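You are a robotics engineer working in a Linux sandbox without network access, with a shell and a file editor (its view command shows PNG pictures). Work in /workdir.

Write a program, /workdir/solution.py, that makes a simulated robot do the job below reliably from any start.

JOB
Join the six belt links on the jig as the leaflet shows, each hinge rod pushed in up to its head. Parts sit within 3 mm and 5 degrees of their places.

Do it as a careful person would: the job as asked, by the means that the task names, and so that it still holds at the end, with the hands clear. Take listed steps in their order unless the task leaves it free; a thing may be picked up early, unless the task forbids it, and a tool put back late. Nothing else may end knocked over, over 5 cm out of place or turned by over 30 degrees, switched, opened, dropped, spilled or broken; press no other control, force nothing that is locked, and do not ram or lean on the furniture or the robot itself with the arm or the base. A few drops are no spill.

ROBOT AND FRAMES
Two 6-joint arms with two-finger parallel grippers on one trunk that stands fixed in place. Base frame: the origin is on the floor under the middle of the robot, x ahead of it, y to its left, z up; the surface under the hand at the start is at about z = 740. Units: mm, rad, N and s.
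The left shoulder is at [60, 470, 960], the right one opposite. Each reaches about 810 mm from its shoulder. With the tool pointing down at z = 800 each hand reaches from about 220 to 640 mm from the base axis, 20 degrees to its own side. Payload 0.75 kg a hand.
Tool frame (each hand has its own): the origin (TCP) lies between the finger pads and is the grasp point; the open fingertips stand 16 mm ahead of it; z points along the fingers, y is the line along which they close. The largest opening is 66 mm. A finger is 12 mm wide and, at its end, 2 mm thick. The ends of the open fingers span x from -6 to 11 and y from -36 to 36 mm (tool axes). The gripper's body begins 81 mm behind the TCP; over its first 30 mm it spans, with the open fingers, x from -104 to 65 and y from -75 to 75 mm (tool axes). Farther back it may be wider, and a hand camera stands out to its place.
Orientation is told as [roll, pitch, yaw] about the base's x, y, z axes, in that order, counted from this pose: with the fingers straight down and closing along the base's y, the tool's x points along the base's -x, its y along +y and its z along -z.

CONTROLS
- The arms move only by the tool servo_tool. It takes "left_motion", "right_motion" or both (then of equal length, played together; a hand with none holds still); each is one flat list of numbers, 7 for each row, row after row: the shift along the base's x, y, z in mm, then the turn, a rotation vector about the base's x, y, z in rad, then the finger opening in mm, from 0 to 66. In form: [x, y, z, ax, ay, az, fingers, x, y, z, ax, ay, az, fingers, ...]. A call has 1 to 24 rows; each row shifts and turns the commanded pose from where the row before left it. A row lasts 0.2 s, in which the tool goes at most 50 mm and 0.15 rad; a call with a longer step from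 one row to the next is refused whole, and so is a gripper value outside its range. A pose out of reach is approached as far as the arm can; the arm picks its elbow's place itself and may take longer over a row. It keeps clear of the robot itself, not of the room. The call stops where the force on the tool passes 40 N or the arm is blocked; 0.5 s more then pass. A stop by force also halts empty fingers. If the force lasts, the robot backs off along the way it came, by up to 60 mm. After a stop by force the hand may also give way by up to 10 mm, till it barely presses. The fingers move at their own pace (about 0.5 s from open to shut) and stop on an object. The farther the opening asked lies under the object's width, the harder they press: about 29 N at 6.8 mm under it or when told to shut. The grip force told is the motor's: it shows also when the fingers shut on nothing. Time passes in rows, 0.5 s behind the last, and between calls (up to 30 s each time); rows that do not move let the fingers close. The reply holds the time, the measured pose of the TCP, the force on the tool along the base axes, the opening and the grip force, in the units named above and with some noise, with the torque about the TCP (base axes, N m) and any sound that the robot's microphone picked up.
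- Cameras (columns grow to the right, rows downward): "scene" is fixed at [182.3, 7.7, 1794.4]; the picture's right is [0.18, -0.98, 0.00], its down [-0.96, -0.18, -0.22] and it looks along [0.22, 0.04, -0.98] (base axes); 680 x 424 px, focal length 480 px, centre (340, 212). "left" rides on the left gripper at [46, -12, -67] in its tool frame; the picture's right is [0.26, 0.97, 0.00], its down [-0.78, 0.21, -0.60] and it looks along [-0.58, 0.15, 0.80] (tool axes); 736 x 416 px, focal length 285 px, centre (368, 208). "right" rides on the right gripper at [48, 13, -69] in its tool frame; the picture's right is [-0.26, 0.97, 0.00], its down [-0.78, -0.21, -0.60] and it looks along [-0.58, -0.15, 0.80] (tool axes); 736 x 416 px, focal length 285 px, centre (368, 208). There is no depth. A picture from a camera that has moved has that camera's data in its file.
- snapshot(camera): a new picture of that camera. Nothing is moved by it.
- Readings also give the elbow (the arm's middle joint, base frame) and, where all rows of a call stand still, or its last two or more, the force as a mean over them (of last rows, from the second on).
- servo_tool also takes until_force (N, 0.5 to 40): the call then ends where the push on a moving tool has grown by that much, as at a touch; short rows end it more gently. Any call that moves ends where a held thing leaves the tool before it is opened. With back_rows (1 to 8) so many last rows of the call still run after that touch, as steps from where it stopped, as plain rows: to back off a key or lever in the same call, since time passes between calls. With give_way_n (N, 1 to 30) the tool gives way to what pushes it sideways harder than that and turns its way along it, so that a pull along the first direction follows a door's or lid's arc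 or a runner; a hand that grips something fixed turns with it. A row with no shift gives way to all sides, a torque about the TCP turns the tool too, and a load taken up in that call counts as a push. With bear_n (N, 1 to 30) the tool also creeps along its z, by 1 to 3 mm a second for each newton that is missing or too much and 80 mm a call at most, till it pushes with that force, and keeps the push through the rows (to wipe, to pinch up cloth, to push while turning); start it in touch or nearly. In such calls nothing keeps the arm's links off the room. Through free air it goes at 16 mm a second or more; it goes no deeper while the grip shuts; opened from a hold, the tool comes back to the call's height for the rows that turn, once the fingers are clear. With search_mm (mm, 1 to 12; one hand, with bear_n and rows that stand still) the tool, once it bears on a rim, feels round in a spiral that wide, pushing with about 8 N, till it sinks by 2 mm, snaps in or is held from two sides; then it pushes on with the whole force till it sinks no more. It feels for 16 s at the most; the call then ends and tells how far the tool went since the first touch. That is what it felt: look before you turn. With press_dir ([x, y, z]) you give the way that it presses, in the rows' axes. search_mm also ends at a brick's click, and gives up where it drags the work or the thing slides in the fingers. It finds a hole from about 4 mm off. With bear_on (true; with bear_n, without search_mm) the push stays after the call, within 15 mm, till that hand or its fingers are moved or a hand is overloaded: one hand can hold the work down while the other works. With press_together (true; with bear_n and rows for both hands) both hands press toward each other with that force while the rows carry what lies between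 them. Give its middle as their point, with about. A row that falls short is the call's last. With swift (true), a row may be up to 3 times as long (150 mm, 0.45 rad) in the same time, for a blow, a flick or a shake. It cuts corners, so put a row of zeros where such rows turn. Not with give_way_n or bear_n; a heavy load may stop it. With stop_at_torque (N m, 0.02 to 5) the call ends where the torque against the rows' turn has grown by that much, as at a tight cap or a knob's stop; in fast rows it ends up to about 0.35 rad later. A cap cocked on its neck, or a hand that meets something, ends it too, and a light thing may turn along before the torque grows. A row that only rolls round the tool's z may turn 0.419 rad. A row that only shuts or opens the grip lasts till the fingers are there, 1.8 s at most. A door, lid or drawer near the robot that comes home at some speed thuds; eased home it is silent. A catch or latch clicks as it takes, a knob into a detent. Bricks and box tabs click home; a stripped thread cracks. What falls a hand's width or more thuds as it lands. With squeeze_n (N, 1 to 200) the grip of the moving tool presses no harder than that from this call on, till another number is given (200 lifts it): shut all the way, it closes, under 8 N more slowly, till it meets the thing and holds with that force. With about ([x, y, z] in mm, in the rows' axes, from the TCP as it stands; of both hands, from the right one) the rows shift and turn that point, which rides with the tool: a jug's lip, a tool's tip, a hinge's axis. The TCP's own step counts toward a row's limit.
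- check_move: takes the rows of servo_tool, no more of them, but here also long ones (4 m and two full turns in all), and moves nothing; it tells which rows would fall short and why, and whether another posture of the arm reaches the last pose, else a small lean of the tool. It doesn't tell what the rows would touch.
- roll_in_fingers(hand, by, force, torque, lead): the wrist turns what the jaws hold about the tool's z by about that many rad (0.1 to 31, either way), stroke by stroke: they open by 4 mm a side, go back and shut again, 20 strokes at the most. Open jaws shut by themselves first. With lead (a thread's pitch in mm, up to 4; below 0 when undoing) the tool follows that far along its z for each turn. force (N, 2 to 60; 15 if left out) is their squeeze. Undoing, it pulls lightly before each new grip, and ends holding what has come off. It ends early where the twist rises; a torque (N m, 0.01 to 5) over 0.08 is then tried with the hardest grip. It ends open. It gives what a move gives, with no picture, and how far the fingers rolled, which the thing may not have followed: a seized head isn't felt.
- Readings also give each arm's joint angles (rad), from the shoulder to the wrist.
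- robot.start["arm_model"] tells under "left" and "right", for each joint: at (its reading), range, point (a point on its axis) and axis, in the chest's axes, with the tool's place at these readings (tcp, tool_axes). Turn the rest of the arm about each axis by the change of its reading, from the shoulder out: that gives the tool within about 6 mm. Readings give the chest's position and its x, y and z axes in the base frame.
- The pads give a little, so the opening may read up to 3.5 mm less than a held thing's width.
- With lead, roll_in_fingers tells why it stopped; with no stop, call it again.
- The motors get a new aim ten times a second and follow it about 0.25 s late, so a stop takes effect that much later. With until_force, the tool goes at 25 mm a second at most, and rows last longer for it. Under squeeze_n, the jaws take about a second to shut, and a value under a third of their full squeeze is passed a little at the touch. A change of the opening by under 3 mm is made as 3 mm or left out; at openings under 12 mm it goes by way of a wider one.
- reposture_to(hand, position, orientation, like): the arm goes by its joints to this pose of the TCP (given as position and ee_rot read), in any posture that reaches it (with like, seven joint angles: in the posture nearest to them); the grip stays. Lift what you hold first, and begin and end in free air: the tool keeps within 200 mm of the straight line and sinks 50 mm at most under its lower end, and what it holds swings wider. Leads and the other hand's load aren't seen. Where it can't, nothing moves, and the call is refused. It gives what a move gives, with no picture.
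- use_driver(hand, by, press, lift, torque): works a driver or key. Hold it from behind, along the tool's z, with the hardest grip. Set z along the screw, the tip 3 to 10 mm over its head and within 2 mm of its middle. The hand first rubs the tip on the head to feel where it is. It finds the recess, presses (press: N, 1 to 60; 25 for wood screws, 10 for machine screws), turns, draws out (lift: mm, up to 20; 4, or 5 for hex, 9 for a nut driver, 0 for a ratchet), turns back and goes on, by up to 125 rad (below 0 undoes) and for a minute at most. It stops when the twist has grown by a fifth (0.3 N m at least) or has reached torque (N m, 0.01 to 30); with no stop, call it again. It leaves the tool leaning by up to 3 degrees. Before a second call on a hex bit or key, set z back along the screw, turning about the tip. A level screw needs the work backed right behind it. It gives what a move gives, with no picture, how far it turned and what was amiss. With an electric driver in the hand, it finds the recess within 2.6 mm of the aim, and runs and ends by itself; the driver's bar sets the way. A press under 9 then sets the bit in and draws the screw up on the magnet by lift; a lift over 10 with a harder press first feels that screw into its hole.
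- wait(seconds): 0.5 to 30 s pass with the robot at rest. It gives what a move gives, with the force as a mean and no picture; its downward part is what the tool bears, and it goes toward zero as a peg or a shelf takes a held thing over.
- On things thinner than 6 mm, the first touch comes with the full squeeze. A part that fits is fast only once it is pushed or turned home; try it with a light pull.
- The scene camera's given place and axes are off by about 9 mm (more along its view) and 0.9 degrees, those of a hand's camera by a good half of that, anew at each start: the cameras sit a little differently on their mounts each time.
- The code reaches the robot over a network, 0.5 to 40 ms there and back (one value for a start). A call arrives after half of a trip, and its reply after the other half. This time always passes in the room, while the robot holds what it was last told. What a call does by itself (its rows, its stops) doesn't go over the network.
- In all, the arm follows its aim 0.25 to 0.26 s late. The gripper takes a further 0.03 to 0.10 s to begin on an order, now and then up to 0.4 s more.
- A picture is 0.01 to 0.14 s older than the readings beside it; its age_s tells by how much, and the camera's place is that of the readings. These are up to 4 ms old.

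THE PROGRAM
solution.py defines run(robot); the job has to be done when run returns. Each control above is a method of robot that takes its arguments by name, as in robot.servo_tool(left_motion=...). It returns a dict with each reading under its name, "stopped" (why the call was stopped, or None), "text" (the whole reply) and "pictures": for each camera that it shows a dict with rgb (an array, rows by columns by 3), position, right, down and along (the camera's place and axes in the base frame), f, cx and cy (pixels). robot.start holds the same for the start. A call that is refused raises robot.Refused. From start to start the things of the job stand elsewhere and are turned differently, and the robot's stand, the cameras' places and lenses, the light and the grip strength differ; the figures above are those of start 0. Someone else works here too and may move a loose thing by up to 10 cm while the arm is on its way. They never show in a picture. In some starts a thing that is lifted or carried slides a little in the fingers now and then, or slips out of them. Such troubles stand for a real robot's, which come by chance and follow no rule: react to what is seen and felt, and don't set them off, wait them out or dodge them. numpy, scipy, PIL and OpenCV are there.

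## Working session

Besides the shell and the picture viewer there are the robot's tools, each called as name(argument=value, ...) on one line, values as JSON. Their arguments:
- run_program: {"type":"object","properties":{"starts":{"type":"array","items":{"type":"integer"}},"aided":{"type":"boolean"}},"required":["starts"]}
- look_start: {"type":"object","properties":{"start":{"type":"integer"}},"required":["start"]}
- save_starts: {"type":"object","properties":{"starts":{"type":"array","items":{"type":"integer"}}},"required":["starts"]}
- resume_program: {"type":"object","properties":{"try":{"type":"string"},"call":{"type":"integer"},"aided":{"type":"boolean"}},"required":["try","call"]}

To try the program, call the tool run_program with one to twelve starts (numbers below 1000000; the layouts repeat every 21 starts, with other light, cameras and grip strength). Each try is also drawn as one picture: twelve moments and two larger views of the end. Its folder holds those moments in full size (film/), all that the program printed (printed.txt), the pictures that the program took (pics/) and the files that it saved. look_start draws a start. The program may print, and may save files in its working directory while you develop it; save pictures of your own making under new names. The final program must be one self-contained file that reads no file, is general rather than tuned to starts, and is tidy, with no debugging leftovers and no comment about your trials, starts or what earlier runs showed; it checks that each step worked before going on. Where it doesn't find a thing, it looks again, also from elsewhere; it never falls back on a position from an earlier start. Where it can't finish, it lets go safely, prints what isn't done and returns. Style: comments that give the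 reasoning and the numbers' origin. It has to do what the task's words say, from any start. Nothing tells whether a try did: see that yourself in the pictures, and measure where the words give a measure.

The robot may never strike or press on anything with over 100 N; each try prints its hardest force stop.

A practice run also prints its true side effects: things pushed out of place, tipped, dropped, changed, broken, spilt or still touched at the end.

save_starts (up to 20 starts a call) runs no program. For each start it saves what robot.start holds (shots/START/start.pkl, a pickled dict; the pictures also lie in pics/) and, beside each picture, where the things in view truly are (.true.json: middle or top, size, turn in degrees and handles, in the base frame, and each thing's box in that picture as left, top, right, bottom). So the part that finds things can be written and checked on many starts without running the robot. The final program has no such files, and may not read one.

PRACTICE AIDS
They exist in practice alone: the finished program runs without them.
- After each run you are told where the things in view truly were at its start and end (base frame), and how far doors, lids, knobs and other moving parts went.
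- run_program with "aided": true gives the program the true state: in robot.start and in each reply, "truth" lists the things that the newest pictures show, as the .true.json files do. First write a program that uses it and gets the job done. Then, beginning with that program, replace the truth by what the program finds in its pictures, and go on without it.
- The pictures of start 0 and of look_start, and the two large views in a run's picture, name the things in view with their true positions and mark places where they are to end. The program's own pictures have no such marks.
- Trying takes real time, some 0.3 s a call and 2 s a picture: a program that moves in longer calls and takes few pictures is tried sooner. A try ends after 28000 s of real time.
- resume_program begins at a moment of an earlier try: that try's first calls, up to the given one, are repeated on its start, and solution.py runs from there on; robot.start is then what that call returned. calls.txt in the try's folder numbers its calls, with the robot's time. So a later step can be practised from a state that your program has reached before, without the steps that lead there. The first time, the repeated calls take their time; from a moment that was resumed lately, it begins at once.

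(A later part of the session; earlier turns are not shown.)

```bash
cd /workdir && cat src/30_view* src/40_scene*
```

```text
# ---------------------------------------------------------------- pictures

# A grid over all of the table that the arms can reach.
CELL = 2.0
PLAN = np.dstack(np.meshgrid(np.arange(100, 950, CELL), np.arange(-800, 800, CELL), indexing="ij"))
# Points in the middle of the table, before the robot; most of them are bare.
TABLE_MIDDLE = box(np.arange(280, 620, 10), np.arange(-420, 420, 10), [TABLE])


class View:
    """A picture, the place of its camera, and what is known to stand in the way."""

    def __init__(self, picture, camera=None, screens=()):
        self.rgb = picture["rgb"].astype(np.float32)
        self.f = picture["f"]
        self.centre = np.array([picture["cx"], picture["cy"]]) - 0.5    # pixel middles
        self.size = np.array(self.rgb.shape[1::-1])
        self.camera = told_camera(picture) if camera is None else camera
        self.screens = list(screens)
        self.smooth = cv2.GaussianBlur(self.rgb, (0, 0), 0.6)
        # Most of a picture is even, so the median slope is the grain; an edge has to top it.
        slope = np.linalg.norm(self.smooth[:, 2:] - self.smooth[:, :-2], axis=2)
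        self.faint = max(3.0, 1.2 * float(np.median(slope)))
        self.cache = {}

    def follow(self, motion):
        """Moves the camera, with what rides along with it, to where it has turned out to be."""
        self.camera = motion @ self.camera
        self.screens = [part if isinstance(part, Thing) else (part[0], motion @ part[1])
                        for part in self.screens]

    def project(self, points):
        """Pixels and depths of points in the world."""
        local = apply(inv(self.camera), points)
        depth = local[..., 2]
        return self.centre + self.f * local[..., :2] / np.maximum(depth, 1)[..., None], depth

    def rays(self):
        """A point on each pixel's line of sight."""
        uv = np.dstack(np.meshgrid(*map(np.arange, self.size))) - self.centre
        return apply(self.camera, np.dstack([uv, np.full(uv.shape[:2], self.f)]))

    def at_height(self, point, z):
        """Where the line of sight through a point meets the height z."""
        eye = self.camera[:3, 3]
        return eye + (point - eye) * (z - eye[2]) / (point[2] - eye[2])

    def inside(self, points, border=3):
        uv, depth = self.project(points)
        return (depth > 15) & ((uv > border) & (uv < self.size - 1 - border)).all(-1)

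    def clear(self, points, others=()):
        """Which points are in the picture with nothing in front of them."""
        seen = self.inside(points)
        seen[seen] = ~hidden(self.camera[:3, 3], points[seen], self.screens + list(others))
        return seen

    def outline(self, parts):
        """The edge points of these (shape, pose) pairs that show, and their tangents."""
        points, tangents = [], []
        for shape, T in parts:
            p, t = shape.outline(apply(inv(T), self.camera[:3, 3]))
            points.append(apply(T, p))
            tangents.append(t @ T[:3, :3].T)
        points, tangents = np.concatenate(points), np.concatenate(tangents)
        seen = self.clear(points, parts)
        return points[seen], tangents[seen]

    def normals(self, points, tangents):
        along = self.project(points + 0.1 * tangents)[0] - self.project(points)[0]
        along /= np.linalg.norm(along, axis=1)[:, None] + 1e-9
        return np.c_[-along[:, 1], along[:, 0]]

    def pixels(self, image, points):
        """What an image of this view has where these points show."""
        u, v = np.clip(self.project(points)[0].round(), 0, self.size - 1).astype(int).T
        return image[v, u]

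    def hues(self):
        """Logarithms of red to green, of blue to green and of green, and where there is light.

        They are taken against the bare table's, so that the camera's colour cast drops out.
        """
        if "hues" not in self.cache:
            logs = np.log(cv2.GaussianBlur(self.rgb, (0, 0), 0.8) + 8)
            hues = np.dstack([logs[..., 0] - logs[..., 1], logs[..., 2] - logs[..., 1], logs[..., 1]])
            bare = TABLE_MIDDLE[self.clear(TABLE_MIDDLE)]
            table = self.pixels(hues, bare) if len(bare) > 60 else hues.reshape(-1, 3)
            table = table[table[:, 2] >= np.percentile(table[:, 2], 35)]    # no arms or shadows
            self.cache["hues"] = (*(hues - np.median(table, 0)).transpose(2, 0, 1),
                                  logs.max(2) > np.log(36))
        return self.cache["hues"]

    def paint(self, colour):
        """From 0 to 1, how much each pixel looks like this colour of plastic."""
        if colour not in self.cache:
            red, blue, green, lit = self.hues()
            # Measured (red, blue): blue links (-0.1, 0.7), yellow (0.1, -0.6), rods (0.4, -0.3),
            # wood (0.15, -0.25), and white plastic, steel and paper (-0.05, 0.1).
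            light = (green + 0.45) / 0.2
            level = np.minimum.reduce({
                "blue": [(blue - 0.35) / 0.2],
                "yellow": [(-blue - 0.33) / 0.15, (0.28 - red) / 0.08],
                "orange": [(red - 0.24) / 0.12],
                "thin orange": [(red - 0.11) / 0.12],       # a far shaft, blurred into the table
                "wood": [(red - 0.04) / 0.05, (blue + 0.5) / 0.1],
                "white": [(blue - 0.03) / 0.04, (0.33 - blue) / 0.1, light],
                "table": [(0.07 - np.hypot(red, blue)) / 0.02, light]}[colour])
            self.cache[colour] = (np.clip(level, 0, 1) * lit).astype(np.float32)
        return self.cache[colour]

    def share_of(self, colour, points):
        """How much of this colour the picture shows at these points."""
        return self.pixels(self.paint(colour), points).mean()

    def from_above(self, image, z):
        """An image of this view laid out on the grid PLAN at the height z."""
        uv = self.project(np.dstack([PLAN, np.full(PLAN.shape[:2], z)]))[0].astype(np.float32)
        return cv2.remap(image, uv[..., 0], uv[..., 1], cv2.INTER_LINEAR)

    def lure(self, blur, colour):
        """For each of 8 directions, how much of an edge (and of the colour) is near a pixel."""
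        if "edges" not in self.cache:
            gx, gy = (cv2.Sobel(self.smooth, -1, *d) / 4 for d in ((1, 0), (0, 1)))
            xx, xy, yy = (gx * gx).sum(2), (gx * gy).sum(2), (gy * gy).sum(2)
            power = np.sqrt(xx + yy)
            level = power ** 2 / (power ** 2 + (3 * self.faint) ** 2)
            double = np.arctan2(2 * xy, xx - yy)
            maps = np.array([level * np.maximum(np.cos(double - k * np.pi / 4), 0) ** 3
                             for k in range(8)], np.float32)
            self.cache["edges"] = maps - 0.5 * maps.mean(0)     # clutter is no edge
        if (blur, colour) not in self.cache:
            # Blurring thins a line out; the gain gives it back its height.
            maps = np.array([cv2.GaussianBlur(m, (0, 0), blur) for m in self.cache["edges"]])
            maps = np.tanh(maps * (0.6 + 0.6 * blur))
            if colour:
                maps += 0.5 * cv2.GaussianBlur(self.paint(colour), (0, 0), blur)
            self.cache[blur, colour] = maps
        return self.cache[blur, colour]

    def nearest_edges(self, uv, normals, reach):
        """Distance along each normal to the likeliest edge, and that edge's strength."""
        s = np.arange(-reach - 1, reach + 1.01, 0.5)
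        profile = 0
        for k in (-1, 0, 1):
            start = uv + k * normals[:, ::-1] * (1, -1)
            at = (start[:, None] + s[:, None] * normals[:, None]).astype(np.float32)
            profile = profile + cv2.remap(self.smooth, at[..., 0], at[..., 1], cv2.INTER_LINEAR,
                                          borderMode=cv2.BORDER_REPLICATE) / 3
        slope, s = np.linalg.norm(profile[:, 2:] - profile[:, :-2], axis=2), s[1:-1]
        middle = slope[:, 1:-1]
        peaks = (middle >= slope[:, 2:]) & (middle > slope[:, :-2])
        merit = peaks * np.sqrt(middle) * np.exp(-0.5 * (s[1:-1] / (0.6 * reach)) ** 2)
        rows, best = np.arange(len(uv)), merit.argmax(1) + 1
        a, b, c = (slope[rows, best + k] for k in (-1, 0, 1))
        found = merit.max(1) > 0
        fine = np.where(found, 0.25 * (a - c) / np.minimum(a - 2 * b + c, -1e-6), 0)
        return s[best] + fine, b * found


def told_camera(picture):
    axes = np.array([picture["right"], picture["down"], picture["along"]], float).T
    return pose(picture["position"], Rotation.from_matrix(axes).as_matrix())


class Fit:
    """Moves a rigid group of parts till its edges lie on those of one or more pictures.

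    The group is expected where parts puts it, give or take sigma (mm and rad, along and
    about the axes of the pose pivot). Afterwards move is the motion found, score the share of
    its edge points that met an edge, count their number, and spread the remaining doubt.
    """

    def __init__(self, views, parts, pivot, sigma, search=0):
        self.views, self.parts, self.pivot = views, parts, pivot
        self.sigma = np.array(sigma, float)
        self.move, self.score, self.count = np.eye(4), 0.0, 0
        self.spread = np.diag(self.sigma ** 2)
        seen = self.outlines(np.zeros(6))
        if sum(len(p) for p, _ in seen) < 12:
            return
        starts = [np.zeros(6)] + (self.search(seen, search) if search else [])
        tried = [self.refine(x, seen, (6, 4, 3, 2) if k == 0 else (3, 3, 2))
                 for k, x in enumerate(starts)]
        x = max(tried, key=lambda t: t[1] - 0.004 * norm(t[0] / self.sigma) ** 2)[0]
        seen = self.outlines(x)
        self.count = sum(len(p) for p, _ in seen)
        if self.count >= 12:
            x, self.score, self.spread = self.refine(x, seen, (2, 2, 1.5))
            self.move = self.motion(x)

    def motion(self, x):
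        return self.pivot @ twist(x) @ inv(self.pivot)

    def outlines(self, x):
        """What shows of the group when moved by x, given in its expected place."""
        M = self.motion(x)
        seen = [view.outline([(s, M @ T) for s, T in self.parts]) for view in self.views]
        return [(apply(inv(M), p), t @ M[:3, :3]) for p, t in seen]

    def slopes(self, view, points, x):
        """Pixels of the points, and how they change with each element of x."""
        uv = view.project(apply(self.motion(x), points))[0]
        steps = np.diag([1e-2] * 3 + [1e-4] * 3)
        return uv, np.stack([(view.project(apply(self.motion(x + d), points))[0] - uv) / d.sum()
                             for d in steps], axis=2)

    def refine(self, x, seen, reaches):
        prior = np.diag(self.sigma ** -2.0)
        for reach in reaches:
            rows, gaps, strengths, plays = [], [], [], []
            M = self.motion(x)
            for view, (points, tangents) in zip(self.views, seen):
                if len(points):
                    uv, J = self.slopes(view, points, x)
                    normals = view.normals(apply(M, points), tangents @ M[:3, :3].T)
                    gap, strength = view.nearest_edges(uv, normals, reach)
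                    rows.append(np.einsum("ni,nij->nj", normals, J))
                    gaps.append(gap)
                    strengths.append(strength / view.faint)
                    # An edge is found to 0.6 pixels, and the shapes are right to 0.2 mm.
                    plays.append(np.hypot(0.6, 0.2 * view.f / view.project(apply(M, points))[1]))
            J, gap, strength, play = map(np.concatenate, (rows, gaps, strengths, plays))
            trust = np.clip((strength - 0.5) / 3, 0, 1)
            dx = np.zeros(6)
            for _ in range(5):      # least squares that give way to outliers
                weight = trust / (1 + ((gap - J @ dx) / (0.25 * reach)) ** 2)
                normal = (J.T * weight) @ J + prior
                dx = np.linalg.solve(normal, (J.T * weight) @ gap - prior @ x)
            x = x + dx
        met = np.clip(strength / 2, 0, 1) * np.exp(-0.5 * ((gap - J @ dx) / play) ** 2)
        return x, float(met.mean()), np.linalg.inv(normal)

    def judge(self, view, points, tangents):
        """A function that rates many poses at once on a blurred map of a picture's edges."""
        normals = view.normals(points, tangents)
        turn = np.round(np.arctan2(normals[:, 1], normals[:, 0]) * 8 / np.pi).astype(int) % 8
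        local = apply(inv(self.pivot), points).astype(np.float32)
        to_camera = inv(view.camera) @ self.pivot
        colours = {shape.colour for shape, _ in self.parts}
        colour = colours.pop() if len(colours) == 1 else None

        def merit(X, blur):
            R = to_camera[:3, :3] @ Rotation.from_rotvec(X[:, 3:]).as_matrix()
            c = R.astype(np.float32) @ local.T
            c += apply(to_camera, X[:, :3]).astype(np.float32)[:, :, None]
            scale = np.float32(view.f) / np.maximum(c[:, 2], 1)
            u, v = ((c[:, k] * scale + np.float32(view.centre[k] + 0.5)).astype(np.int32)
                    for k in (0, 1))
            within = (u >= 0) & (u < view.size[0]) & (v >= 0) & (v < view.size[1])
            hits = view.lure(blur, colour)[turn, v * within, u * within]
            return np.where(within, hits, 0.15).sum(1)

        return merit, np.einsum("ni,nij->nj", normals, self.slopes(view, points, np.zeros(6))[1])

    def search(self, seen, rounds):
        """Starts for refine: random poses, bred on ever sharper maps of the pictures."""
        rng, judges = np.random.default_rng(0), []
        for view, (points, tangents) in zip(self.views, seen):
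            some = rng.permutation(len(points))[:220]
            judges += [self.judge(view, points[some], tangents[some])] if len(some) else []
        J = np.concatenate([slopes for _, slopes in judges])

        def merit(X, blur):
            return (sum(judge(X, blur) for judge, _ in judges) / len(J)
                    - 0.004 * ((X / self.sigma) ** 2).sum(1))

        starts = []
        for _ in range(rounds):
            X = rng.normal(size=(2000, 6)) * self.sigma
            for blur in (5.0, 5.0, 2.5, 2.5, 2.5, 1.2, 1.2):
                best = X[np.argsort(-merit(X, blur))[:50]]
                # Offspring differ by about the blur in the picture, whichever way they move.
                spread = np.linalg.inv(J.T @ J / len(J) * 4 / blur ** 2
                                       + np.diag(4 / self.sigma ** 2))
                noise = rng.normal(size=(750, 6)) @ np.linalg.cholesky(spread).T
                X = np.r_[best, np.repeat(best, 15, 0) + noise]
            starts.append(X[np.argmax(merit(X, 1.2))])
        return starts

# ---------------------------------------------------------------- the table from above

NEAR = 380.0        # farther from a hand's camera, a rod's shaft is under four pixels wide


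def footprint(shape):
    """A part as level rectangles about its middle: x, y, z and two half sizes each."""
    if shape is ROD:
        return [(0, -41.5, 0, 5.5, 9), (0, 8, 0, 2.75, 41)]
    body = [(0, 0, 17, 42)] + [(s * 24, s * y, 8, 6) for s in (-1, 1) for y in (-35, -7, 21)]
    return ([(x, y, z, a, b) for x, y, a, b in body for z in (-3, 5)]
            + [(0, 0, z, 2.5, 40) for z in np.arange(RIB_TOP[shape.colour] - HINGE_Z, 7, -3)])


def matches(view, colour, z, rectangles, directions, where, apart=0, border=8, known=None):
    """Places (score, x, y, direction) of a coloured outline on these cells, the best first."""
    plan = view.from_above(view.paint(colour), z)
    if known is not None:       # what is behind known things may or may not have the colour
        plan = np.where(view.from_above(known, z), 0.3, plan).astype(np.float32)
    # What stands higher shows farther from the camera, by so much in the picture's middle.
    slant = view.camera[:2, 2] / max(-view.camera[2, 2], 0.5)
    half = int(max(np.hypot(abs(x) + a, abs(y) + b) + abs(h) * norm(slant) + border
                   for x, y, h, a, b in rectangles) / CELL)
    cells = np.dstack(np.mgrid[-half:half + 1, -half:half + 1]) * CELL
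    scores = []
    for direction in directions:
        R = rot("z", direction - np.pi / 2)[:2, :2]
        outside = np.min([(np.abs((cells - h * slant) @ R - (x, y)) - (a, b)).max(2)
                          for x, y, h, a, b in rectangles], axis=0)
        core = np.clip(0.5 - outside / CELL, 0, 1)
        rim = (outside > CELL / 2) & (outside < border)
        scores.append(cv2.filter2D(plan, -1, core / core.sum() - rim / rim.sum()))
    best, which = np.where(where, np.max(scores, axis=0), -1), np.argmax(scores, axis=0)
    while True:
        at = np.unravel_index(best.argmax(), best.shape)
        yield best[at], *PLAN[at], directions[which[at]]
        cv2.circle(best, (int(at[1]), int(at[0])), int(apart / CELL), -1, cv2.FILLED)


def settle(view, shape, T, sigma=(4, 4, 1e-3, 1e-6, 1e-6, 0.08), search=0):
    """A level part's pose, made exact on the picture's edges, and the fit."""
    fit = Fit([view], [(shape, T)], T, sigma, search)
    return fit.move @ T, fit


def covered(view, parts):
    """The picture's pixels that these parts fill, a little widened."""
    mask = np.zeros(view.rgb.shape[:2], np.uint8)
    for shape, T in parts:
        uv, depth = view.project(apply(T, shape.edges[:, 0] if len(shape.edges) else shape.skin))
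        if (depth > 15).any():
            cv2.fillConvexPoly(mask, cv2.convexHull(uv[depth > 15].round().astype(np.int32)), 1)
    return cv2.dilate(mask, np.ones((3, 3)))


def cell_of(points):
    """The index into PLAN of points over the table."""
    cell = (np.asarray(points)[..., :2] - PLAN[0, 0]) / CELL
    return tuple(np.clip(cell, 0, np.array(PLAN.shape[:2]) - 1).astype(int).T)


def find_table(view):
    """For each cell of PLAN, how far it lies inside the table's edges."""
    bare = (view.from_above(view.paint("table"), TABLE) > 0.5).astype(np.uint8)
    labels = cv2.connectedComponents(cv2.morphologyEx(bare, cv2.MORPH_OPEN, np.ones((7, 7))))[1]
    # Things on the table may cut it into patches; all of some size in its middle belong to it.
    patches = np.flatnonzero(np.bincount(labels[cell_of(TABLE_MIDDLE)]) > 0.05 * len(TABLE_MIDDLE))
    top = (np.isin(labels, patches) & (labels > 0)).astype(np.uint8)
    if top.any():
        cv2.fillConvexPoly(top, cv2.convexHull(cv2.findNonZero(top)), 1)
    return cv2.distanceTransform(np.pad(top, 1), cv2.DIST_L2, 5)[1:-1, 1:-1] * CELL


def find_jig(view, table):
    """The jig's front faces the robot, so only turns of up to 15 degrees are tried."""
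    rough = matches(view, "white", JIG_Z, [(0, 0, 0, 164, 39)], np.radians(np.arange(-15, 16, 3)),
                    table > 60, 100)
    # The jig scores over 0.6 on its colour and its edges, the leaflet about 0.5 on both.
    best = (1.1, None)
    for score, x, y, a in itertools.islice(rough, 3):
        T, fit = settle(view, JIG, flat(x, y, JIG_Z, a), (6, 6, 1e-3, 1e-6, 1e-6, 0.03), 1)
        best = (score + fit.score, T) if score + fit.score > best[0] else best
    return best[1]


def find_leaflet(view, jig):
    """Its lower edge is where a long band of paper begins behind the jig."""
    paper = np.maximum(view.paint("white"), view.paint("blue")) * (1 - covered(view, [(JIG, jig)]))
    plan = view.from_above(paper.astype(np.float32), TABLE)
    plan[PLAN[..., 0] < jig[0, 3]] = 0
    best = (0.4, None)
    cells = np.dstack(np.mgrid[-130:131, -130:131]) * CELL
    for direction in np.radians(np.arange(-30, 31, 3)):
        x, y = np.moveaxis(cells @ rot("z", direction - np.pi / 2)[:2, :2], 2, 0)
        core = (np.abs(x) < 210) & (y > 0) & (y < 24)
        front = (np.abs(x) < 210) & (y < 0) & (y > -24)
        ends = (np.abs(x) > 216) & (np.abs(x) < 250) & (y > 0) & (y < 24)
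        score = cv2.filter2D(plan, -1, core / core.sum() - front / front.sum()
                             - 0.3 * ends / ends.sum())
        if score.max() > best[0]:
            at = np.unravel_index(score.argmax(), score.shape)
            best = (score[at], flat(*PLAN[at], TABLE, direction))
    if best[1] is None:
        return None
    return settle(view, LEAFLET, best[1], (15, 6, 1e-3, 1e-6, 1e-6, 0.03), 2)[0]


def find_rest(view, table):
    """The wooden rest, or None."""
    rough = matches(view, "wood", TABLE + 15, [(0, 0, h, 100, 40) for h in (-10, 10)],
                    np.radians(np.arange(0, 180, 4)), table > 0, border=20)
    score, x, y, a = next(rough)
    return flat(x, y, TABLE, a) if score > 0.35 else None


def find_links(view, shape, table, known):
    """Links of one colour that stand on the table, the likeliest first."""
    rough = matches(view, shape.colour, TABLE + HINGE_Z, footprint(shape),
                    np.radians(np.arange(0, 180, 7.5)), table > 0, 55, known=known)
    fits = [settle(view, shape, flat(x, y, TABLE, a)) + (score,)
            for score, x, y, a in itertools.islice(rough, 7) if score > 0.3]
    # Real links score 0.6 to 0.9 on their edges, streaks on the floor under 0.4.
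    fits.sort(key=lambda f: -f[1].score - f[2])
    return [T for T, fit, _ in fits if fit.score > 0.47]


def find_rods(view, colour, z, directions, where, known):
    """Rods that lie level at this height, the likeliest first."""
    # Each rod also matches when shifted along itself, so many more places are taken than five.
    rough = itertools.islice(matches(view, colour, z, footprint(ROD), directions, where, 12,
                                     known=known), 50)
    rods = []
    # A blurred rod matches nearly as well end for end; in doubt its head is toward the robot.
    for score, x, y, a in sorted(rough, key=lambda m: -m[0] - 0.02 * np.cos(m[3])):
        again = any((np.abs(apply(inv(T), (x, y, z)) - ROD.middle)[:2] < (12, 70)).all()
                    for T in rods)
        if score > 0.35 and not again:
            T = flat(x, y, z, a) @ inv(pose(ROD.middle))
            T, fit = settle(view, ROD, T, (2, 4, 1e-3, 1e-6, 1e-6, 0.04))
            if score + fit.score > 1:
                rods.append(T)
    return rods


def colour_spots(view, shape, table, known):
    """Level poses at which a part's colour shows, whether or not its edges fit there."""
    rough = matches(view, shape.colour, TABLE + 15, footprint(shape),
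                    np.radians(np.arange(0, 360 if shape is ROD else 180, 7.5)), table > 0, 60,
                    known=known)
    return [flat(x, y, TABLE + 15, a) for score, x, y, a in itertools.islice(rough, 3) if score > 0.3]


def over_jig(jig, point):
    return (np.abs(apply(inv(jig), point)[:2]) < (180, 55)).all()


def tumbled(view, shape, spots, jig):
    """Poses in which a part may have come to rest at these spots, the likelier first."""
    # An overturned link rests on its rib and a row of knuckles; others lean or stand on end.
    tilts = ([("x", 0), ("x", 0.45), ("x", -0.45)] if shape is ROD else
             [("x", 0), ("y", 2.2 if shape.colour == "white" else 2.6), ("x", 0.7), ("y", 0.7),
              ("x", 1.45), ("y", 1.5), ("x", 2.3)])
    turns = sorted(np.arange(12) * np.pi / 6, key=lambda turn: abs(np.sin(turn)))
    for tilt, turn, spot in itertools.product(tilts, turns, spots):
        R = rot("z", turn) @ spot[:3, :3] @ rot(*tilt)
        height = -((shape.skin - shape.middle) @ R[2]).min()
        low, high = (view.at_height(spot[:3, 3], z + height) for z in (TABLE, JIG_Z + 15))
        if view.clear(low[None])[0]:
            yield pose(low, R) @ inv(pose(shape.middle))
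        if over_jig(jig, high):
            yield pose(high, R) @ inv(pose(shape.middle))


def showing(views, thing):
    """The share of a part's outline that nothing else hides."""
    whole = 0
    for view in views:
        eye = apply(inv(thing.T), view.camera[:3, 3])
        whole += np.sum(~thing.shape.hides(eye, thing.shape.outline(eye)[0]))
    return sum(len(view.outline([thing])[0]) for view in views) / whole


def find_stray(views, shape, starts, alike, doubt=15):
    """The part that best fits close pictures near one of these poses, however it lies.

    It is none of the parts alike. The result is a list, which is empty if there is no such part.
    """
    view, rod = views[0], shape is ROD
    spine = [(0, y, 0) for y in range(-15, 75, 5)] if rod else box((-9, 9), (-15, 15), (2, 12))
    # A rod that is known would fit again, tilted and nearer or farther; so its colour is hidden.
    paint = view.paint(shape.colour) * (1 - covered(view, alike if rod else []))
    sigma = np.array((1, 1, 1, 0.014, 1e-7 if rod else 0.014, 0.011))
    best = (0, [])
    for T in starts:
        for size, least in ((doubt, 0.42), (4, 0.56)):
            fit = Fit(views, [(shape, T)], T @ pose(shape.middle), size * sigma, search=2)
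            T = fit.move @ T
            if fit.score < least:
                break
        else:
            T = flat(*T[:3, 3], heading(T)) @ pose(R=rot("x", np.arcsin(T[2, 1]))) if rod else T
            thing = Thing(shape, T)
            # It has to show from near and in its colour, and it can't be sunk into the table.
            if (norm(thing.middle - view.camera[:3, 3]) < NEAR
                    and view.pixels(paint, apply(T, spine)).mean() > 0.4
                    and apply(T, shape.skin)[:, 2].min() > TABLE - 12
                    and not any(thing.is_at(other, 12) for other in alike)):
                merit = (fit.score - least) * (showing(views, thing) - (0.65 if rod else 0.4))
                best = max(best, (merit / (0.35 if rod else 0.6), [thing]), key=lambda b: b[0])
        if best[0] > 0.13:
            break
    return best[1]
```

```bash
cd /workdir && cat src/50_arm* src/60_room*
```

```text
# ---------------------------------------------------------------- arms

# Lengths and joint ranges as robot.start["arm_model"] gives them. The joints are counted as
# waist, shoulder, elbow, forearm roll, wrist bend, wrist roll. The wrist is kept bent by
# 0.2 rad at least: when it is straight, its two roll joints swing wildly.
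UPPER, KINK, FOREARM, HAND = np.hypot(300, 60), np.arctan2(60, 300), 300.0, 199.7
LOWEST = np.array([-3.05, -1.81, 0.04, -3.05, 0.2, -3.05])
HIGHEST = np.array([3.05, 1.22, 3.10, 3.05, 2.19, 3.05])
STRETCH = UPPER + FOREARM - 2.5         # the wrist's farthest, with the elbow still a bit bent
DOWN = np.diag([-1.0, 1.0, -1.0])       # the tool's axes at roll, pitch and yaw 0
OPEN = 66.0
# By how much a moving joint trails its aim for friction: three quarters of what was measured,
# so that making up for it never overshoots.
FRICTION = np.array([0.003, 0.011, 0.005, 0.004, 0.004, 0.004])


def leaning(direction, lean):
    """Tool axes that close across a direction, with the wrist leaning back from it."""
    return rot("z", direction) @ rot("y", -lean) @ DOWN


def facing(T):
    """The direction across which a tool closes, as leaning() takes it."""
    return heading(T) - np.pi / 2


def forward(shoulder, q):
    """The poses of the forearm (at the elbow) and of the tool for these joint angles."""
    upper = rot("z", q[0]) @ rot("y", q[1] + KINK)
    fore = pose(shoulder + UPPER * upper[:, 2], rot("z", q[0]) @ rot("y", q[1] + q[2]))
    wrist = pose((0, 0, FOREARM), rot("z", q[3]) @ rot("y", q[4]) @ rot("z", q[5]))
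    return fore, fore @ wrist @ pose((0, 0, HAND))


def inverse(shoulder, T):
    """Joint angles, elbow up, and the wrist's distance, for one tool pose or an array of them."""
    w = T[..., :3, 3] - HAND * T[..., :3, 2] - shoulder
    distance = np.linalg.norm(w, axis=-1)
    cosine = (distance ** 2 - UPPER ** 2 - FOREARM ** 2) / (2 * UPPER * FOREARM)
    bend = np.arccos(np.clip(cosine, -1, 1))
    waist = np.arctan2(w[..., 1], w[..., 0])
    tilt = (np.arctan2(np.hypot(w[..., 0], w[..., 1]), w[..., 2])
            - np.arctan2(FOREARM * np.sin(bend), UPPER + FOREARM * np.cos(bend)))
    fore = Rotation.from_euler("ZY", np.c_[np.ravel(waist), np.ravel(tilt + bend)]).inv()
    M = fore.as_matrix().reshape(np.shape(waist) + (3, 3)) @ T[..., :3, :3]
    return np.stack([waist, tilt - KINK, bend + KINK, np.arctan2(M[..., 1, 2], M[..., 0, 2]),
                     np.arccos(np.clip(M[..., 2, 2], -1, 1)),
                     np.arctan2(M[..., 2, 1], -M[..., 2, 0])], axis=-1), distance


class Arm:
    """One arm, moved by the true poses of its tool, in the frame of the scene camera's map.

    The true pose differs from the readings by an offset in each joint and by the map's shift;
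    both are learnt from pictures of the jig. What that leaves over at the latest picture is
    kept as a local correction.
    """

    def __init__(self, robot, hand):
        self.robot, self.hand = robot, hand
        self.side = 1 if hand == "left" else -1
        self.shoulder = (np.array(robot.start["chest position"])
                         + robot.start["arm_model"][hand]["point"][1])
        self.offsets, self.shift, self.local = np.zeros(6), np.zeros(3), np.zeros(6)
        self.sightings = []
        self.take(robot.start)
        self.aim, self.width = self.read, OPEN      # as last told
        self.goal = self.angles                     # where the joints are meant to be
        self.way = np.zeros(6)                      # -1 to 1: how each joint moved last
        self.lag = np.zeros(6)                      # how far the aim must lead, beyond friction
        self.mount = None                           # the camera, in the tool's frame
        self.load = None                            # the held Thing, posed in the tool's frame

    def take(self, reply):
        turn = Rotation.from_euler("xyz", reply[self.hand + "_ee_rot"]).as_matrix()
        self.read = pose(reply[self.hand + "_position"], turn @ DOWN)
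        self.angles = inverse(self.shoulder, self.read)[0]
        self.opening = reply[self.hand + "_width"]
        self.force = np.array(reply[self.hand + "_wrist_force"])

    def true_pose(self, angles):
        T = shifted(forward(self.shoulder, angles + self.offsets)[1], self.shift)
        return nudged(T, self.local)

    @property
    def tool(self):
        return self.true_pose(self.angles)

    def solve(self, T):
        """Motor angles and the wrist's distance for true tool poses."""
        T = np.array(T)
        T[..., :3, 3] -= self.shift + self.local[:3]
        T[..., :3, :3] = Rotation.from_rotvec(-self.local[3:]).as_matrix() @ T[..., :3, :3]
        q, distance = inverse(self.shoulder, T)
        return q - self.offsets, distance

    def strain(self, T, spare=1.0):
        """How awkward poses are: 0 if easy, infinite if too near the end of the arm's range."""
        q, distance = self.solve(T)
        within = ((q > LOWEST + 0.1 * spare) & (q < HIGHEST - 0.1 * spare)).all(-1)
        cost = np.maximum(distance - 560, 0) / 20 + 5 * np.maximum(0.5 - q[..., 4], 0)
        return np.where(within & (distance < STRETCH - 6 * spare), cost, np.inf)

    def raised(self, T, by):
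        """The pose so much higher, and drawn in if the arm would be too short for that."""
        if by <= 0:
            return T
        T = shifted(T, by * UP)
        q, distance = self.solve(T)
        return shifted(T, -max(distance - STRETCH + 6, 0) * rot("z", q[0])[:, 0])

    def aimed(self, target, direction, lean, distance):
        """The tool's pose at which its camera has a point in view from so far off."""
        R = leaning(direction, lean)
        # 0.38 rad off the tool's z, the camera looks just under its own fingertips.
        eye = target - distance * R @ rot("y", -0.38)[:, 2]
        return pose(eye - R @ self.mount[:3, 3], R)

    def stand(self, turn, reach, height):
        """An upright pose so far out from and over the shoulder, turned toward the arm's side."""
        R = leaning(self.side * turn, 0)
        return pose(self.shoulder + self.shift - reach * R[:, 0] + height * UP, R)

    def gaps(self, T, eye, points):
        """How far the lines of sight to these points would pass the arm's middle line."""
        fore = forward(self.shoulder, self.solve(T)[0])[0]
        joints = np.array([self.shoulder, *apply(fore, [(0, 0, 0), (0, 0, FOREARM)]), T[:3, 3]])
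        line = np.linspace(joints[:-1], joints[1:], 10).reshape(-1, 3) - eye
        rays = (points - eye) / np.linalg.norm(points - eye, axis=-1, keepdims=True)
        return np.sqrt(np.abs((line ** 2).sum(1) - np.maximum(rays @ line.T, 0) ** 2).min(-1))

    def correct(self, true):
        """Takes the tool to be at this pose now."""
        self.local = np.zeros(6)
        self.local = step(self.tool, true)

    def learn(self, true):
        """Fits the joint offsets and the map's shift to all poses seen at the jig so far."""
        if all(np.abs(self.angles - q).max() > 0.08 for q, _ in self.sightings):
            self.sightings.append((self.angles, true))
        # Expected sizes of the nine unknowns, and of what they leave unexplained (mm, rad).
        sizes = np.array([0.012, 0.012, 0.012, 0.035, 0.035, 0.035, 25, 25, 8])
        noise = np.array([1.5, 1.5, 1.5, 0.007, 0.007, 0.007])

        def misfit(x):
            misses = [step(shifted(forward(self.shoulder, q + x[:6])[1], x[6:]), T) / noise
                      for q, T in self.sightings]
            return np.concatenate(misses + [x / sizes])

        x = least_squares(misfit, np.r_[self.offsets, self.shift], x_scale=sizes).x
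        self.offsets, self.shift = x[:6], x[6:]
        self.correct(true)

    def move(self, path, pace=30.0, width=None, **options):
        """Goes through true poses at so many mm a row; returns why it stopped, or None."""
        self.width = self.width if width is None else width
        rows, last = [], self.true_pose(self.goal)
        for T in path:
            way = step(last, T)
            for point in between(last, T, int(max(norm(way[:3]) / pace, norm(way[3:]) / 0.11)) + 1):
                if np.isinf(self.strain(point, spare=0)):
                    raise Mishap(f"the {self.hand} arm can't reach")
                rows.append(self.solve(point)[0])
            last = T
        return self.play(rows, **options)

    def play(self, goals, **options):
        rows = []
        for q in goals:
            self.way = np.clip(self.way + (q - self.goal) / 0.002, -1, 1)
            aim = q + self.lag + FRICTION * self.way
            aim[2] = max(aim[2], KINK + 0.1)        # the elbow is never told to lock straight
            aim = forward(self.shoulder, np.clip(aim, LOWEST - (0, 0, 0, 0, 0.1, 0), HIGHEST))[1]
            way = step(self.aim, aim)
            count = int(max(norm(way[:3]) / 49, norm(way[3:]) / 0.148)) + 1     # a row's limits
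            rows += [[*(way / count), self.width]] * count
            self.aim, self.goal = aim, q
        for k in range(0, len(rows), 24):
            motion = {self.hand + "_motion": np.ravel(rows[k:k + 24]).tolist()}
            reply = self.robot.servo_tool(**motion, **options)
            self.take(reply)
            stopped = reply["stopped"] or ("out of reach" in reply["text"] and "out of reach")
            if stopped:
                # The rows left undone aren't told, so the aim is taken to be at the hand.
                self.aim, self.goal = self.read, self.angles
                self.way, self.lag = np.zeros(6), np.zeros(6)
                return stopped
        return None

    def go(self, path, pace=30.0, width=None):
        """A move that is meant to touch nothing."""
        stopped = self.move(path, pace, width)
        if stopped:
            raise Mishap(f"the {self.hand} arm stopped: {stopped}")

    def pause(self, seconds=0.5):
        self.take(self.robot.wait(seconds=seconds))

    def grip(self, width, rows=5):
        """Opens or shuts the fingers, which may be up to 1 s in starting and travelling."""
        self.width = width
        self.play([self.goal] * rows)

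    def holds(self, thickness, play=1.5):
        """The pads give, so the opening may read 3.5 mm under the width of what is held."""
        return max(thickness - 3.5, 2) < self.opening < thickness + play

    def tip_height(self, T):
        """How far the fingers' lowest corner would be over the table at the pose T."""
        return apply(T, finger_skin(self.opening))[:, 2].min() - TABLE

    def allow_for_lag(self, share=1.0):
        self.lag += share * np.clip(self.goal - self.angles, -0.04, 0.04)

    def miss(self, T, point=(0, 0, 0)):
        """From where a point of the tool is to where it would be at the pose T."""
        return apply(T, point) - apply(self.tool, point)

    def creep(self, T, tolerance=3.0, stride=12.0):
        """Goes to T in short moves, each of which makes up for the miss of the one before."""
        start = self.true_pose(self.goal)
        stages = between(start, T, int(norm(step(start, T)[:3]) / stride) + 1)
        for k, stage in enumerate(stages + [T] * 3):
            if k >= len(stages) and norm(self.miss(T)) < tolerance:
                break
            self.allow_for_lag(0.7 if k else 0)
            self.go([stage], pace=8)

    def approach(self, T, way, tolerance, point=FINGER_TIP, run=24.0, tries=8):
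        """Comes to T along a direction, and again, till a point of the tool is near that line.

        The joints stick, so small corrections at the goal do nothing or too much; but the
        same run-up ends at the same place within a millimetre, and so does what follows it.
        """
        for _ in range(tries):
            self.go([shifted(T, -run * way)] * 2 + between(shifted(T, -run * way), T, 6), pace=12)
            miss = self.miss(T, point)
            along, turn = miss @ way, step(self.tool, T)[3:]
            if norm(miss - along * way) < tolerance and abs(along) < 2.5 and norm(turn) < 0.02:
                return True
            self.allow_for_lag(1.0 if norm(miss) > 3 else 0.6)
        return False


# ---------------------------------------------------------------- what stands where

SLOTS = [pose(((k - 2.5) * PITCH, 0, 0)) for k in range(6)]                     # on the jig
HINGES = [pose(((k - 2) * PITCH, -HALF_WIDTH + 0.5, HINGE_Z)) for k in range(5)]    # rods, home
FOREARM_SKIN = np.array([(x, y, z) for x in (-30, 30) for y in (-30, 30) for z in range(0, 331, 30)])


class Room:
    """The arms, what is known of the things on the table, and ways between them."""

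    def __init__(self, robot):
        self.robot = robot
        self.arms = [Arm(robot, hand) for hand in HANDS]
        self.scene = self.jig = self.table = None
        self.leaflet, self.rest = [], []
        self.loose = []                         # links and rods that are still to be used
        self.spotted = []                       # those of them that a hand's camera has found
        self.belt, self.hinged = [], {}         # links on the jig, and rods in them by hinge
        self.closed = set()                     # hinges whose rod was seen to be home
        self.lost = []                          # parts as they were last known, to be looked for
        self.ghosts = []                        # parts that a closer look showed not to be there
        self.searches = {shape.colour: 0 for shape in PARTS}        # those in vain
        self.mishaps = 0

    def other(self, arm):
        return self.arms[arm is self.arms[0]]

    def things(self, *without):
        everything = ([self.jig] + self.leaflet + self.rest + self.loose + self.belt
                      + list(self.hinged.values()))
        return [t for t in everything if t is not None and t not in without]

    def lying_about(self, *shapes):
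        return [thing for thing in self.loose if thing.shape in shapes]

    def lacks(self, shape):
        """Whether fewer loose parts of a shape are known than the job still needs."""
        needed = (len(HINGES) - len(self.hinged) if shape is ROD
                  else BELT[len(self.belt):].count(shape.colour))
        return len(self.lying_about(shape)) < needed

    def forget(self, *things):
        self.loose = [t for t in self.loose if t not in things]
        self.spotted = [t for t in self.spotted if t not in things]

    def hand_parts(self, arm):
        load = [(arm.load.shape, arm.tool @ arm.load.T)] if arm.load else []
        return [(GRIPPER, arm.tool)] + fingers(arm.tool, arm.opening) + load

    def room_for(self, arm, T, width, things, load=None):
        """The clearance of a gripper at T, of its forearm and of what it holds."""
        fore = shifted(forward(arm.shoulder, arm.solve(T)[0] + arm.offsets)[0], arm.shift)
        body = np.r_[apply(T, BODY_SKIN), apply(fore, FOREARM_SKIN)]
        tips = apply(T, finger_skin(width))
        if tips[:, 2].min() < TABLE:        # short of that, the fingers may graze the table
            return 0.0
        held = apply(T @ load.T, load.shape.skin) if load else np.zeros((0, 3))
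        return min(body[:, 2].min() - TABLE,
                   clearance(np.r_[body, tips, held], [*things, (BEAM, pose(arm.shift))]))

    def inland(self, point):
        """How far a point lies inside the table's edges."""
        return self.table[cell_of(point)]

    # ------------------------------------------------------------ travelling

    def arc(self, arm, A, B, pull):
        """Poses from A to B that swing the wrist about the shoulder, drawn in on the way."""
        ends = []
        for T in (A, B):
            w = T[:3, 3] - HAND * T[:3, 2] - arm.shoulder - arm.shift
            waist = np.arctan2(w[1], w[0])
            ends.append([waist, np.hypot(w[0], w[1]), T[2, 3], wrap(facing(T) - waist)])
        a, b = np.array(ends)
        tilts = [pose(R=rot("z", -facing(T)) @ T[:3, :3]) for T in (A, B)]
        length = max(abs(b[0] - a[0]) * 700, abs(b[1] - a[1]) + 2 * pull, abs(b[2] - a[2]),
                     abs(b[3] + b[0] - a[3] - a[0]) * 200, norm(step(*tilts)) * 200)
        count, path = int(length / 24) + 1, []
        for k, tilt in enumerate(between(*tilts, count), 1):
            waist, radius, z, turn = a + (b - a) * k / count
            radius -= pull * np.sqrt(abs(np.sin(np.pi * k / count)))
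            R = rot("z", waist + turn) @ tilt[:3, :3]
            p = arm.shoulder + arm.shift + radius * rot("z", waist)[:, 0] + HAND * R[:, 2]
            path.append(pose((p[0], p[1], z), R))
        return path

    def route(self, arm, goal, width):
        """The lowest free way to goal, as a rise and a path; a thing that slips falls little."""
        start = arm.tool
        things = self.things() + self.hand_parts(self.other(arm))
        ends = [self.room_for(arm, T, width, things, arm.load) for T in (start, goal)]
        for margin in (18, 8, 3):
            for rise, pull in sorted(itertools.product((0, 20, 40, 70, 110, 160), (0, 40, 90, 150)),
                                     key=lambda c: c[0] + 0.5 * c[1]):
                z = min(start[2, 3], goal[2, 3]) + rise
                A, B = (arm.raised(T, z - T[2, 3]) for T in (start, goal))
                path = self.arc(arm, A, B, pull) + between(B, goal, int(rise / 24) + 1)
                if np.isinf(arm.strain([A] + path, spare=0.2)).any():
                    continue
                if np.abs(np.diff(arm.solve([A] + path)[0], axis=0)).max() > 0.6:
                    continue        # a roll joint would have to go round the other way
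                if arm.load and min(self.inland((T @ arm.load.T)[:3, 3]) for T in path) < min(
                        60, *(self.inland((T @ arm.load.T)[:3, 3]) - 10 for T in (start, goal))):
                    continue        # what slips must not fall off the table
                if arm.load and min(apply(T @ arm.load.T, arm.load.shape.skin)[:, 2].min()
                                    for T in path) < TABLE + 10:
                    continue
                # Near its ends the way can't be freer than they are.
                if all(self.room_for(arm, T, width, things, arm.load) >= min(
                        [margin] + [room - 1 + norm(step(T, end)[:3]) / 5
                                    for room, end in zip(ends, (start, goal))]) for T in path):
                    return A, path
        return None

    def try_to_travel(self, arm, goal, width=None):
        """Takes a hand through free air, if there is a way; an empty one may stand up for it."""
        width = arm.width if width is None else width
        for via in (False, True):
            if via and not arm.load:
                self.stand_up(arm)
            route = self.route(arm, goal, max(width, arm.width))
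            if route:
                # Rising leaves the soft joints at their lowest, so what is learnt of their lag
                # here keeps the hand at or over its way.
                if route[0][2, 3] > arm.tool[2, 3] + 1:
                    arm.go([route[0]])
                    arm.allow_for_lag()
                arm.go(route[1], width=width)
                return True
        return False

    def travel(self, arm, goal, width=None):
        if not self.try_to_travel(arm, goal, width):
            raise Mishap(f"the {arm.hand} hand finds no free way")

    def stand_up(self, arm):
        """Brings a hand upright and high over the table, at an easy reach."""
        route = self.route(arm, arm.stand(arm.side * arm.angles[0], 380, 0), arm.width)
        if route:
            arm.go([route[0]] + route[1])

    def withdraw(self, arm):
        """Takes a hand that is among things a little way out, to where there is most room."""
        here, things = arm.tool, self.things()

        def room(way):
            poses = [shifted(here, k * way) for k in (10, 25, 45)]
            if np.isinf(arm.strain(poses, spare=0.1)).any():
                return -np.inf
            return sum(self.room_for(arm, T, arm.opening, things, arm.load) for T in poses)

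        if here[2, 3] < JIG_Z + 90:
            inward = -rot("z", arm.angles[0])[:, 0]
            ways = [UP, -here[:3, 2], (2 * UP + inward) / 2.2, (UP + 2 * inward) / 2.2]
            way = max(ways, key=lambda way: room(way) + 10 * way[2])
            if np.isfinite(room(way)):
                arm.move([shifted(here, 45 * way)], pace=8)

    def park(self, *arms):
        """Takes hands to the side, out of the scene camera's view; one may bar the other's way."""
        for arm in arms * 2:
            goal = arm.stand(1.2, 290, 40)
            if norm(arm.miss(goal)) > 60:
                self.try_to_travel(arm, goal)

    # ------------------------------------------------------------ looking

    def picture(self, camera):
        return self.robot.snapshot(camera=camera)["pictures"][camera]

    def view(self, arm, *without):
        """A new picture from a hand, with all known things but these as screens."""
        arm.pause()
        screens = (fingers(arm.tool, arm.opening) + self.things(*without)
                   + [Thing(*part) for part in self.hand_parts(self.other(arm))[:3]])
        return View(self.picture(arm.hand), arm.tool @ arm.mount, screens)

    def overview(self):
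        """The scene camera's view; what a parked arm hides is filled in with it elsewhere."""
        self.park(*self.arms)
        picture = self.picture("scene")
        view, rgb = View(picture), picture["rgb"].copy()
        eye = view.camera[:3, 3]
        for arm in self.arms:
            # An arm's links reach up to 50 mm from their middle line.
            shown, hidden = [arm.tool], arm.gaps(arm.tool, eye, TABLE_MIDDLE) < 50
            stands = [arm.stand(turn, reach, 60)
                      for turn in (0.6, 0, -0.5, -0.9) for reach in (260, 360, 460)]
            for _ in range(2):
                goal = min(stands, key=lambda T: (arm.gaps(T, eye, TABLE_MIDDLE[hidden]) < 50).sum())
                freed = hidden & (arm.gaps(goal, eye, TABLE_MIDDLE) >= 50)
                if freed.mean() > 0.01 and self.try_to_travel(arm, goal):
                    before, now = (np.max([arm.gaps(T, eye, view.rays()) for T in poses], axis=0)
                                   for poses in (shown, [arm.tool]))
                    better = before < np.minimum(now, 130)
                    rgb[better] = self.picture("scene")["rgb"][better]
                    shown, hidden = shown + [arm.tool], hidden & ~freed
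            self.park(arm)
        return View({**picture, "rgb": rgb})

    def calibrate(self, arm):
        """Finds the camera's place on the hand from the fingers, dark against the table."""
        for reach, turn in ((340, 0), (380, -0.5), (420, -0.3), (340, -0.8)):
            self.travel(arm, arm.stand(turn, reach, 40))
            arm.pause()
            picture = self.picture(arm.hand)
            view = View(picture, inv(arm.read) @ told_camera(picture))
            # The task's "good half" of 9 mm and 0.9 degrees, most of it along the view.
            fit = Fit([view], fingers(np.eye(4), arm.opening, FINGERS),
                      pose(FINGER_TIP, view.camera[:3, :3]), (3, 3, 8, 0.006, 0.006, 0.006), 3)
            if fit.score > 0.7:
                arm.mount = inv(fit.move) @ view.camera
                return
        raise Mishap(f"the {arm.hand} camera doesn't show its fingers")

    def sight_jig(self, arm, view=None, doubt=(4, 0.015)):
        """Sets right where the hand is taken to be, by the jig and the links on it."""
        parts = [self.jig] + self.belt
        view = view or self.view(arm)
        view.screens = [part for part in view.screens if part not in parts]
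        for wider in (1, 2.5):
            fit = Fit([view], parts, arm.tool, wider * np.repeat(doubt, 3),
                      search=4 if wider * doubt[0] > 2 else 0)
            seen = fit.score > 0.55 and fit.count > 40
            if seen:
                view.follow(inv(fit.move))
                (arm.learn if fit.count > 250 else arm.correct)(inv(fit.move) @ arm.tool)
                break
        view.screens += parts
        return seen

    def get_bearings(self, arm):
        """Looks at the jig from high up and from three sides, which ties the arm to the map."""
        seen = 0
        for turn, lean, height in ((-0.5, 0.3, 170), (0.3, 0.45, 130), (-1.1, 0.5, 110),
                                   (-0.7, 0.2, 220), (0, 0.4, 170), (-0.3, 0.6, 110)):
            direction = heading(self.jig.T) + arm.side * turn
            for aside in range(60, 400, 40):
                goal = pose(apply(self.jig.T, (-arm.side * aside, 0, height))
                            - height * np.tan(lean + 0.3) * rot("z", direction)[:, 0],
                            leaning(direction, lean))
                if arm.strain(goal, spare=2) < 1.5 and self.room_for(
                        arm, goal, OPEN, self.things()) >= 40:
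                    self.travel(arm, goal)
                    seen += self.sight_jig(arm, doubt=(6, 0.025) if seen else (18, 0.035))
                    break
            if seen == 3:
                return
        if not seen:
            self.jig = self.jig if self.other(arm).sightings else None
            raise Mishap(f"the {arm.hand} camera doesn't find the jig")

    def locate_jig(self, view):
        """If the scene camera's view doesn't show the jig, each hand looks from high up."""
        self.table = find_table(view)
        jig = None if self.mishaps % 2 else find_jig(view, self.table)      # it may have misled
        for arm, reach in itertools.product(self.arms, (380, 480)):
            if jig is None and self.try_to_travel(arm, arm.stand(-0.7, reach, 60)):
                view = self.view(arm)
                self.table = np.maximum(self.table, find_table(view))
                jig = find_jig(view, self.table)
                self.park(arm)
        if jig is None:
            raise Mishap("the jig isn't to be seen")
        self.jig = Thing(JIG, jig)

    def in_rest(self, points):
        """Which points lie over the rods' rest."""
        return np.any([(np.abs((points[..., :2] - rest.T[:2, 3]) @ rest.T[:2, :2]) < (110, 45)).all(-1)
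                       for rest in self.rest], axis=0)

    def resting(self, view, thing):
        """A part as it would be if it lay level, on the table or in the rest, where it shows."""
        def at(z):
            return view.at_height(thing.T[:3, 3], z)[:2]

        if thing.shape is not ROD:
            return Thing(thing.shape, flat(*at(TABLE), TABLE, heading(thing.T)))
        if self.in_rest(thing.middle):
            return Thing(ROD, flat(*at(ROD_Z), ROD_Z, heading(thing.T)))
        return Thing(ROD, lying(*at(TABLE + HEAD_RADIUS), heading(thing.T)))

    def note_obstacles(self, view):
        leaflet, rest = find_leaflet(view, self.jig.T), find_rest(view, self.table)
        self.leaflet = self.leaflet if leaflet is None else [Thing(LEAFLET, leaflet)]
        self.rest = self.rest if rest is None else [Thing(REST, rest)]

    def level_parts(self, view, shape, known):
        """Parts of one shape that lie level on the table or in the rest, the likeliest first."""
        if shape is not ROD:
            return [Thing(shape, T) for T in find_links(view, shape, self.table, known)]
        rods = []
        for rest in self.rest:
            across = heading(rest.T) + np.add.outer((0, np.pi), np.radians(range(-15, 16, 3))).ravel()
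            rods = find_rods(view, "orange", ROD_Z, across, self.in_rest(PLAN), known)
        # The rods in the rest all point the same way; the surest of them tells which.
        rods = [T if T[:3, 1] @ rods[0][:3, 1] > 0 else T @ END_FOR_END for T in rods]
        rods += [lying(*T[:2, 3], heading(T)) for T in find_rods(
            view, "thin orange", TABLE + 4, np.radians(range(0, 360, 4)), self.table > 0,
            known | covered(view, self.rest))]
        return [Thing(ROD, T) for T in rods]

    def survey(self):
        """Finds the loose things anew in the scene camera's picture."""
        self.scene = view = self.overview()
        if self.jig is None:
            self.locate_jig(view)
        self.note_obstacles(view)
        view.screens = [self.jig] + self.belt
        self.loose = list(self.spotted)
        for shape in filter(self.lacks, PARTS):
            known = covered(view, self.things(*self.rest))
            for thing in self.level_parts(view, shape, known):
                if self.lacks(shape) and not any(map(thing.is_at, self.spotted + self.ghosts)):
                    self.loose.append(thing)
```

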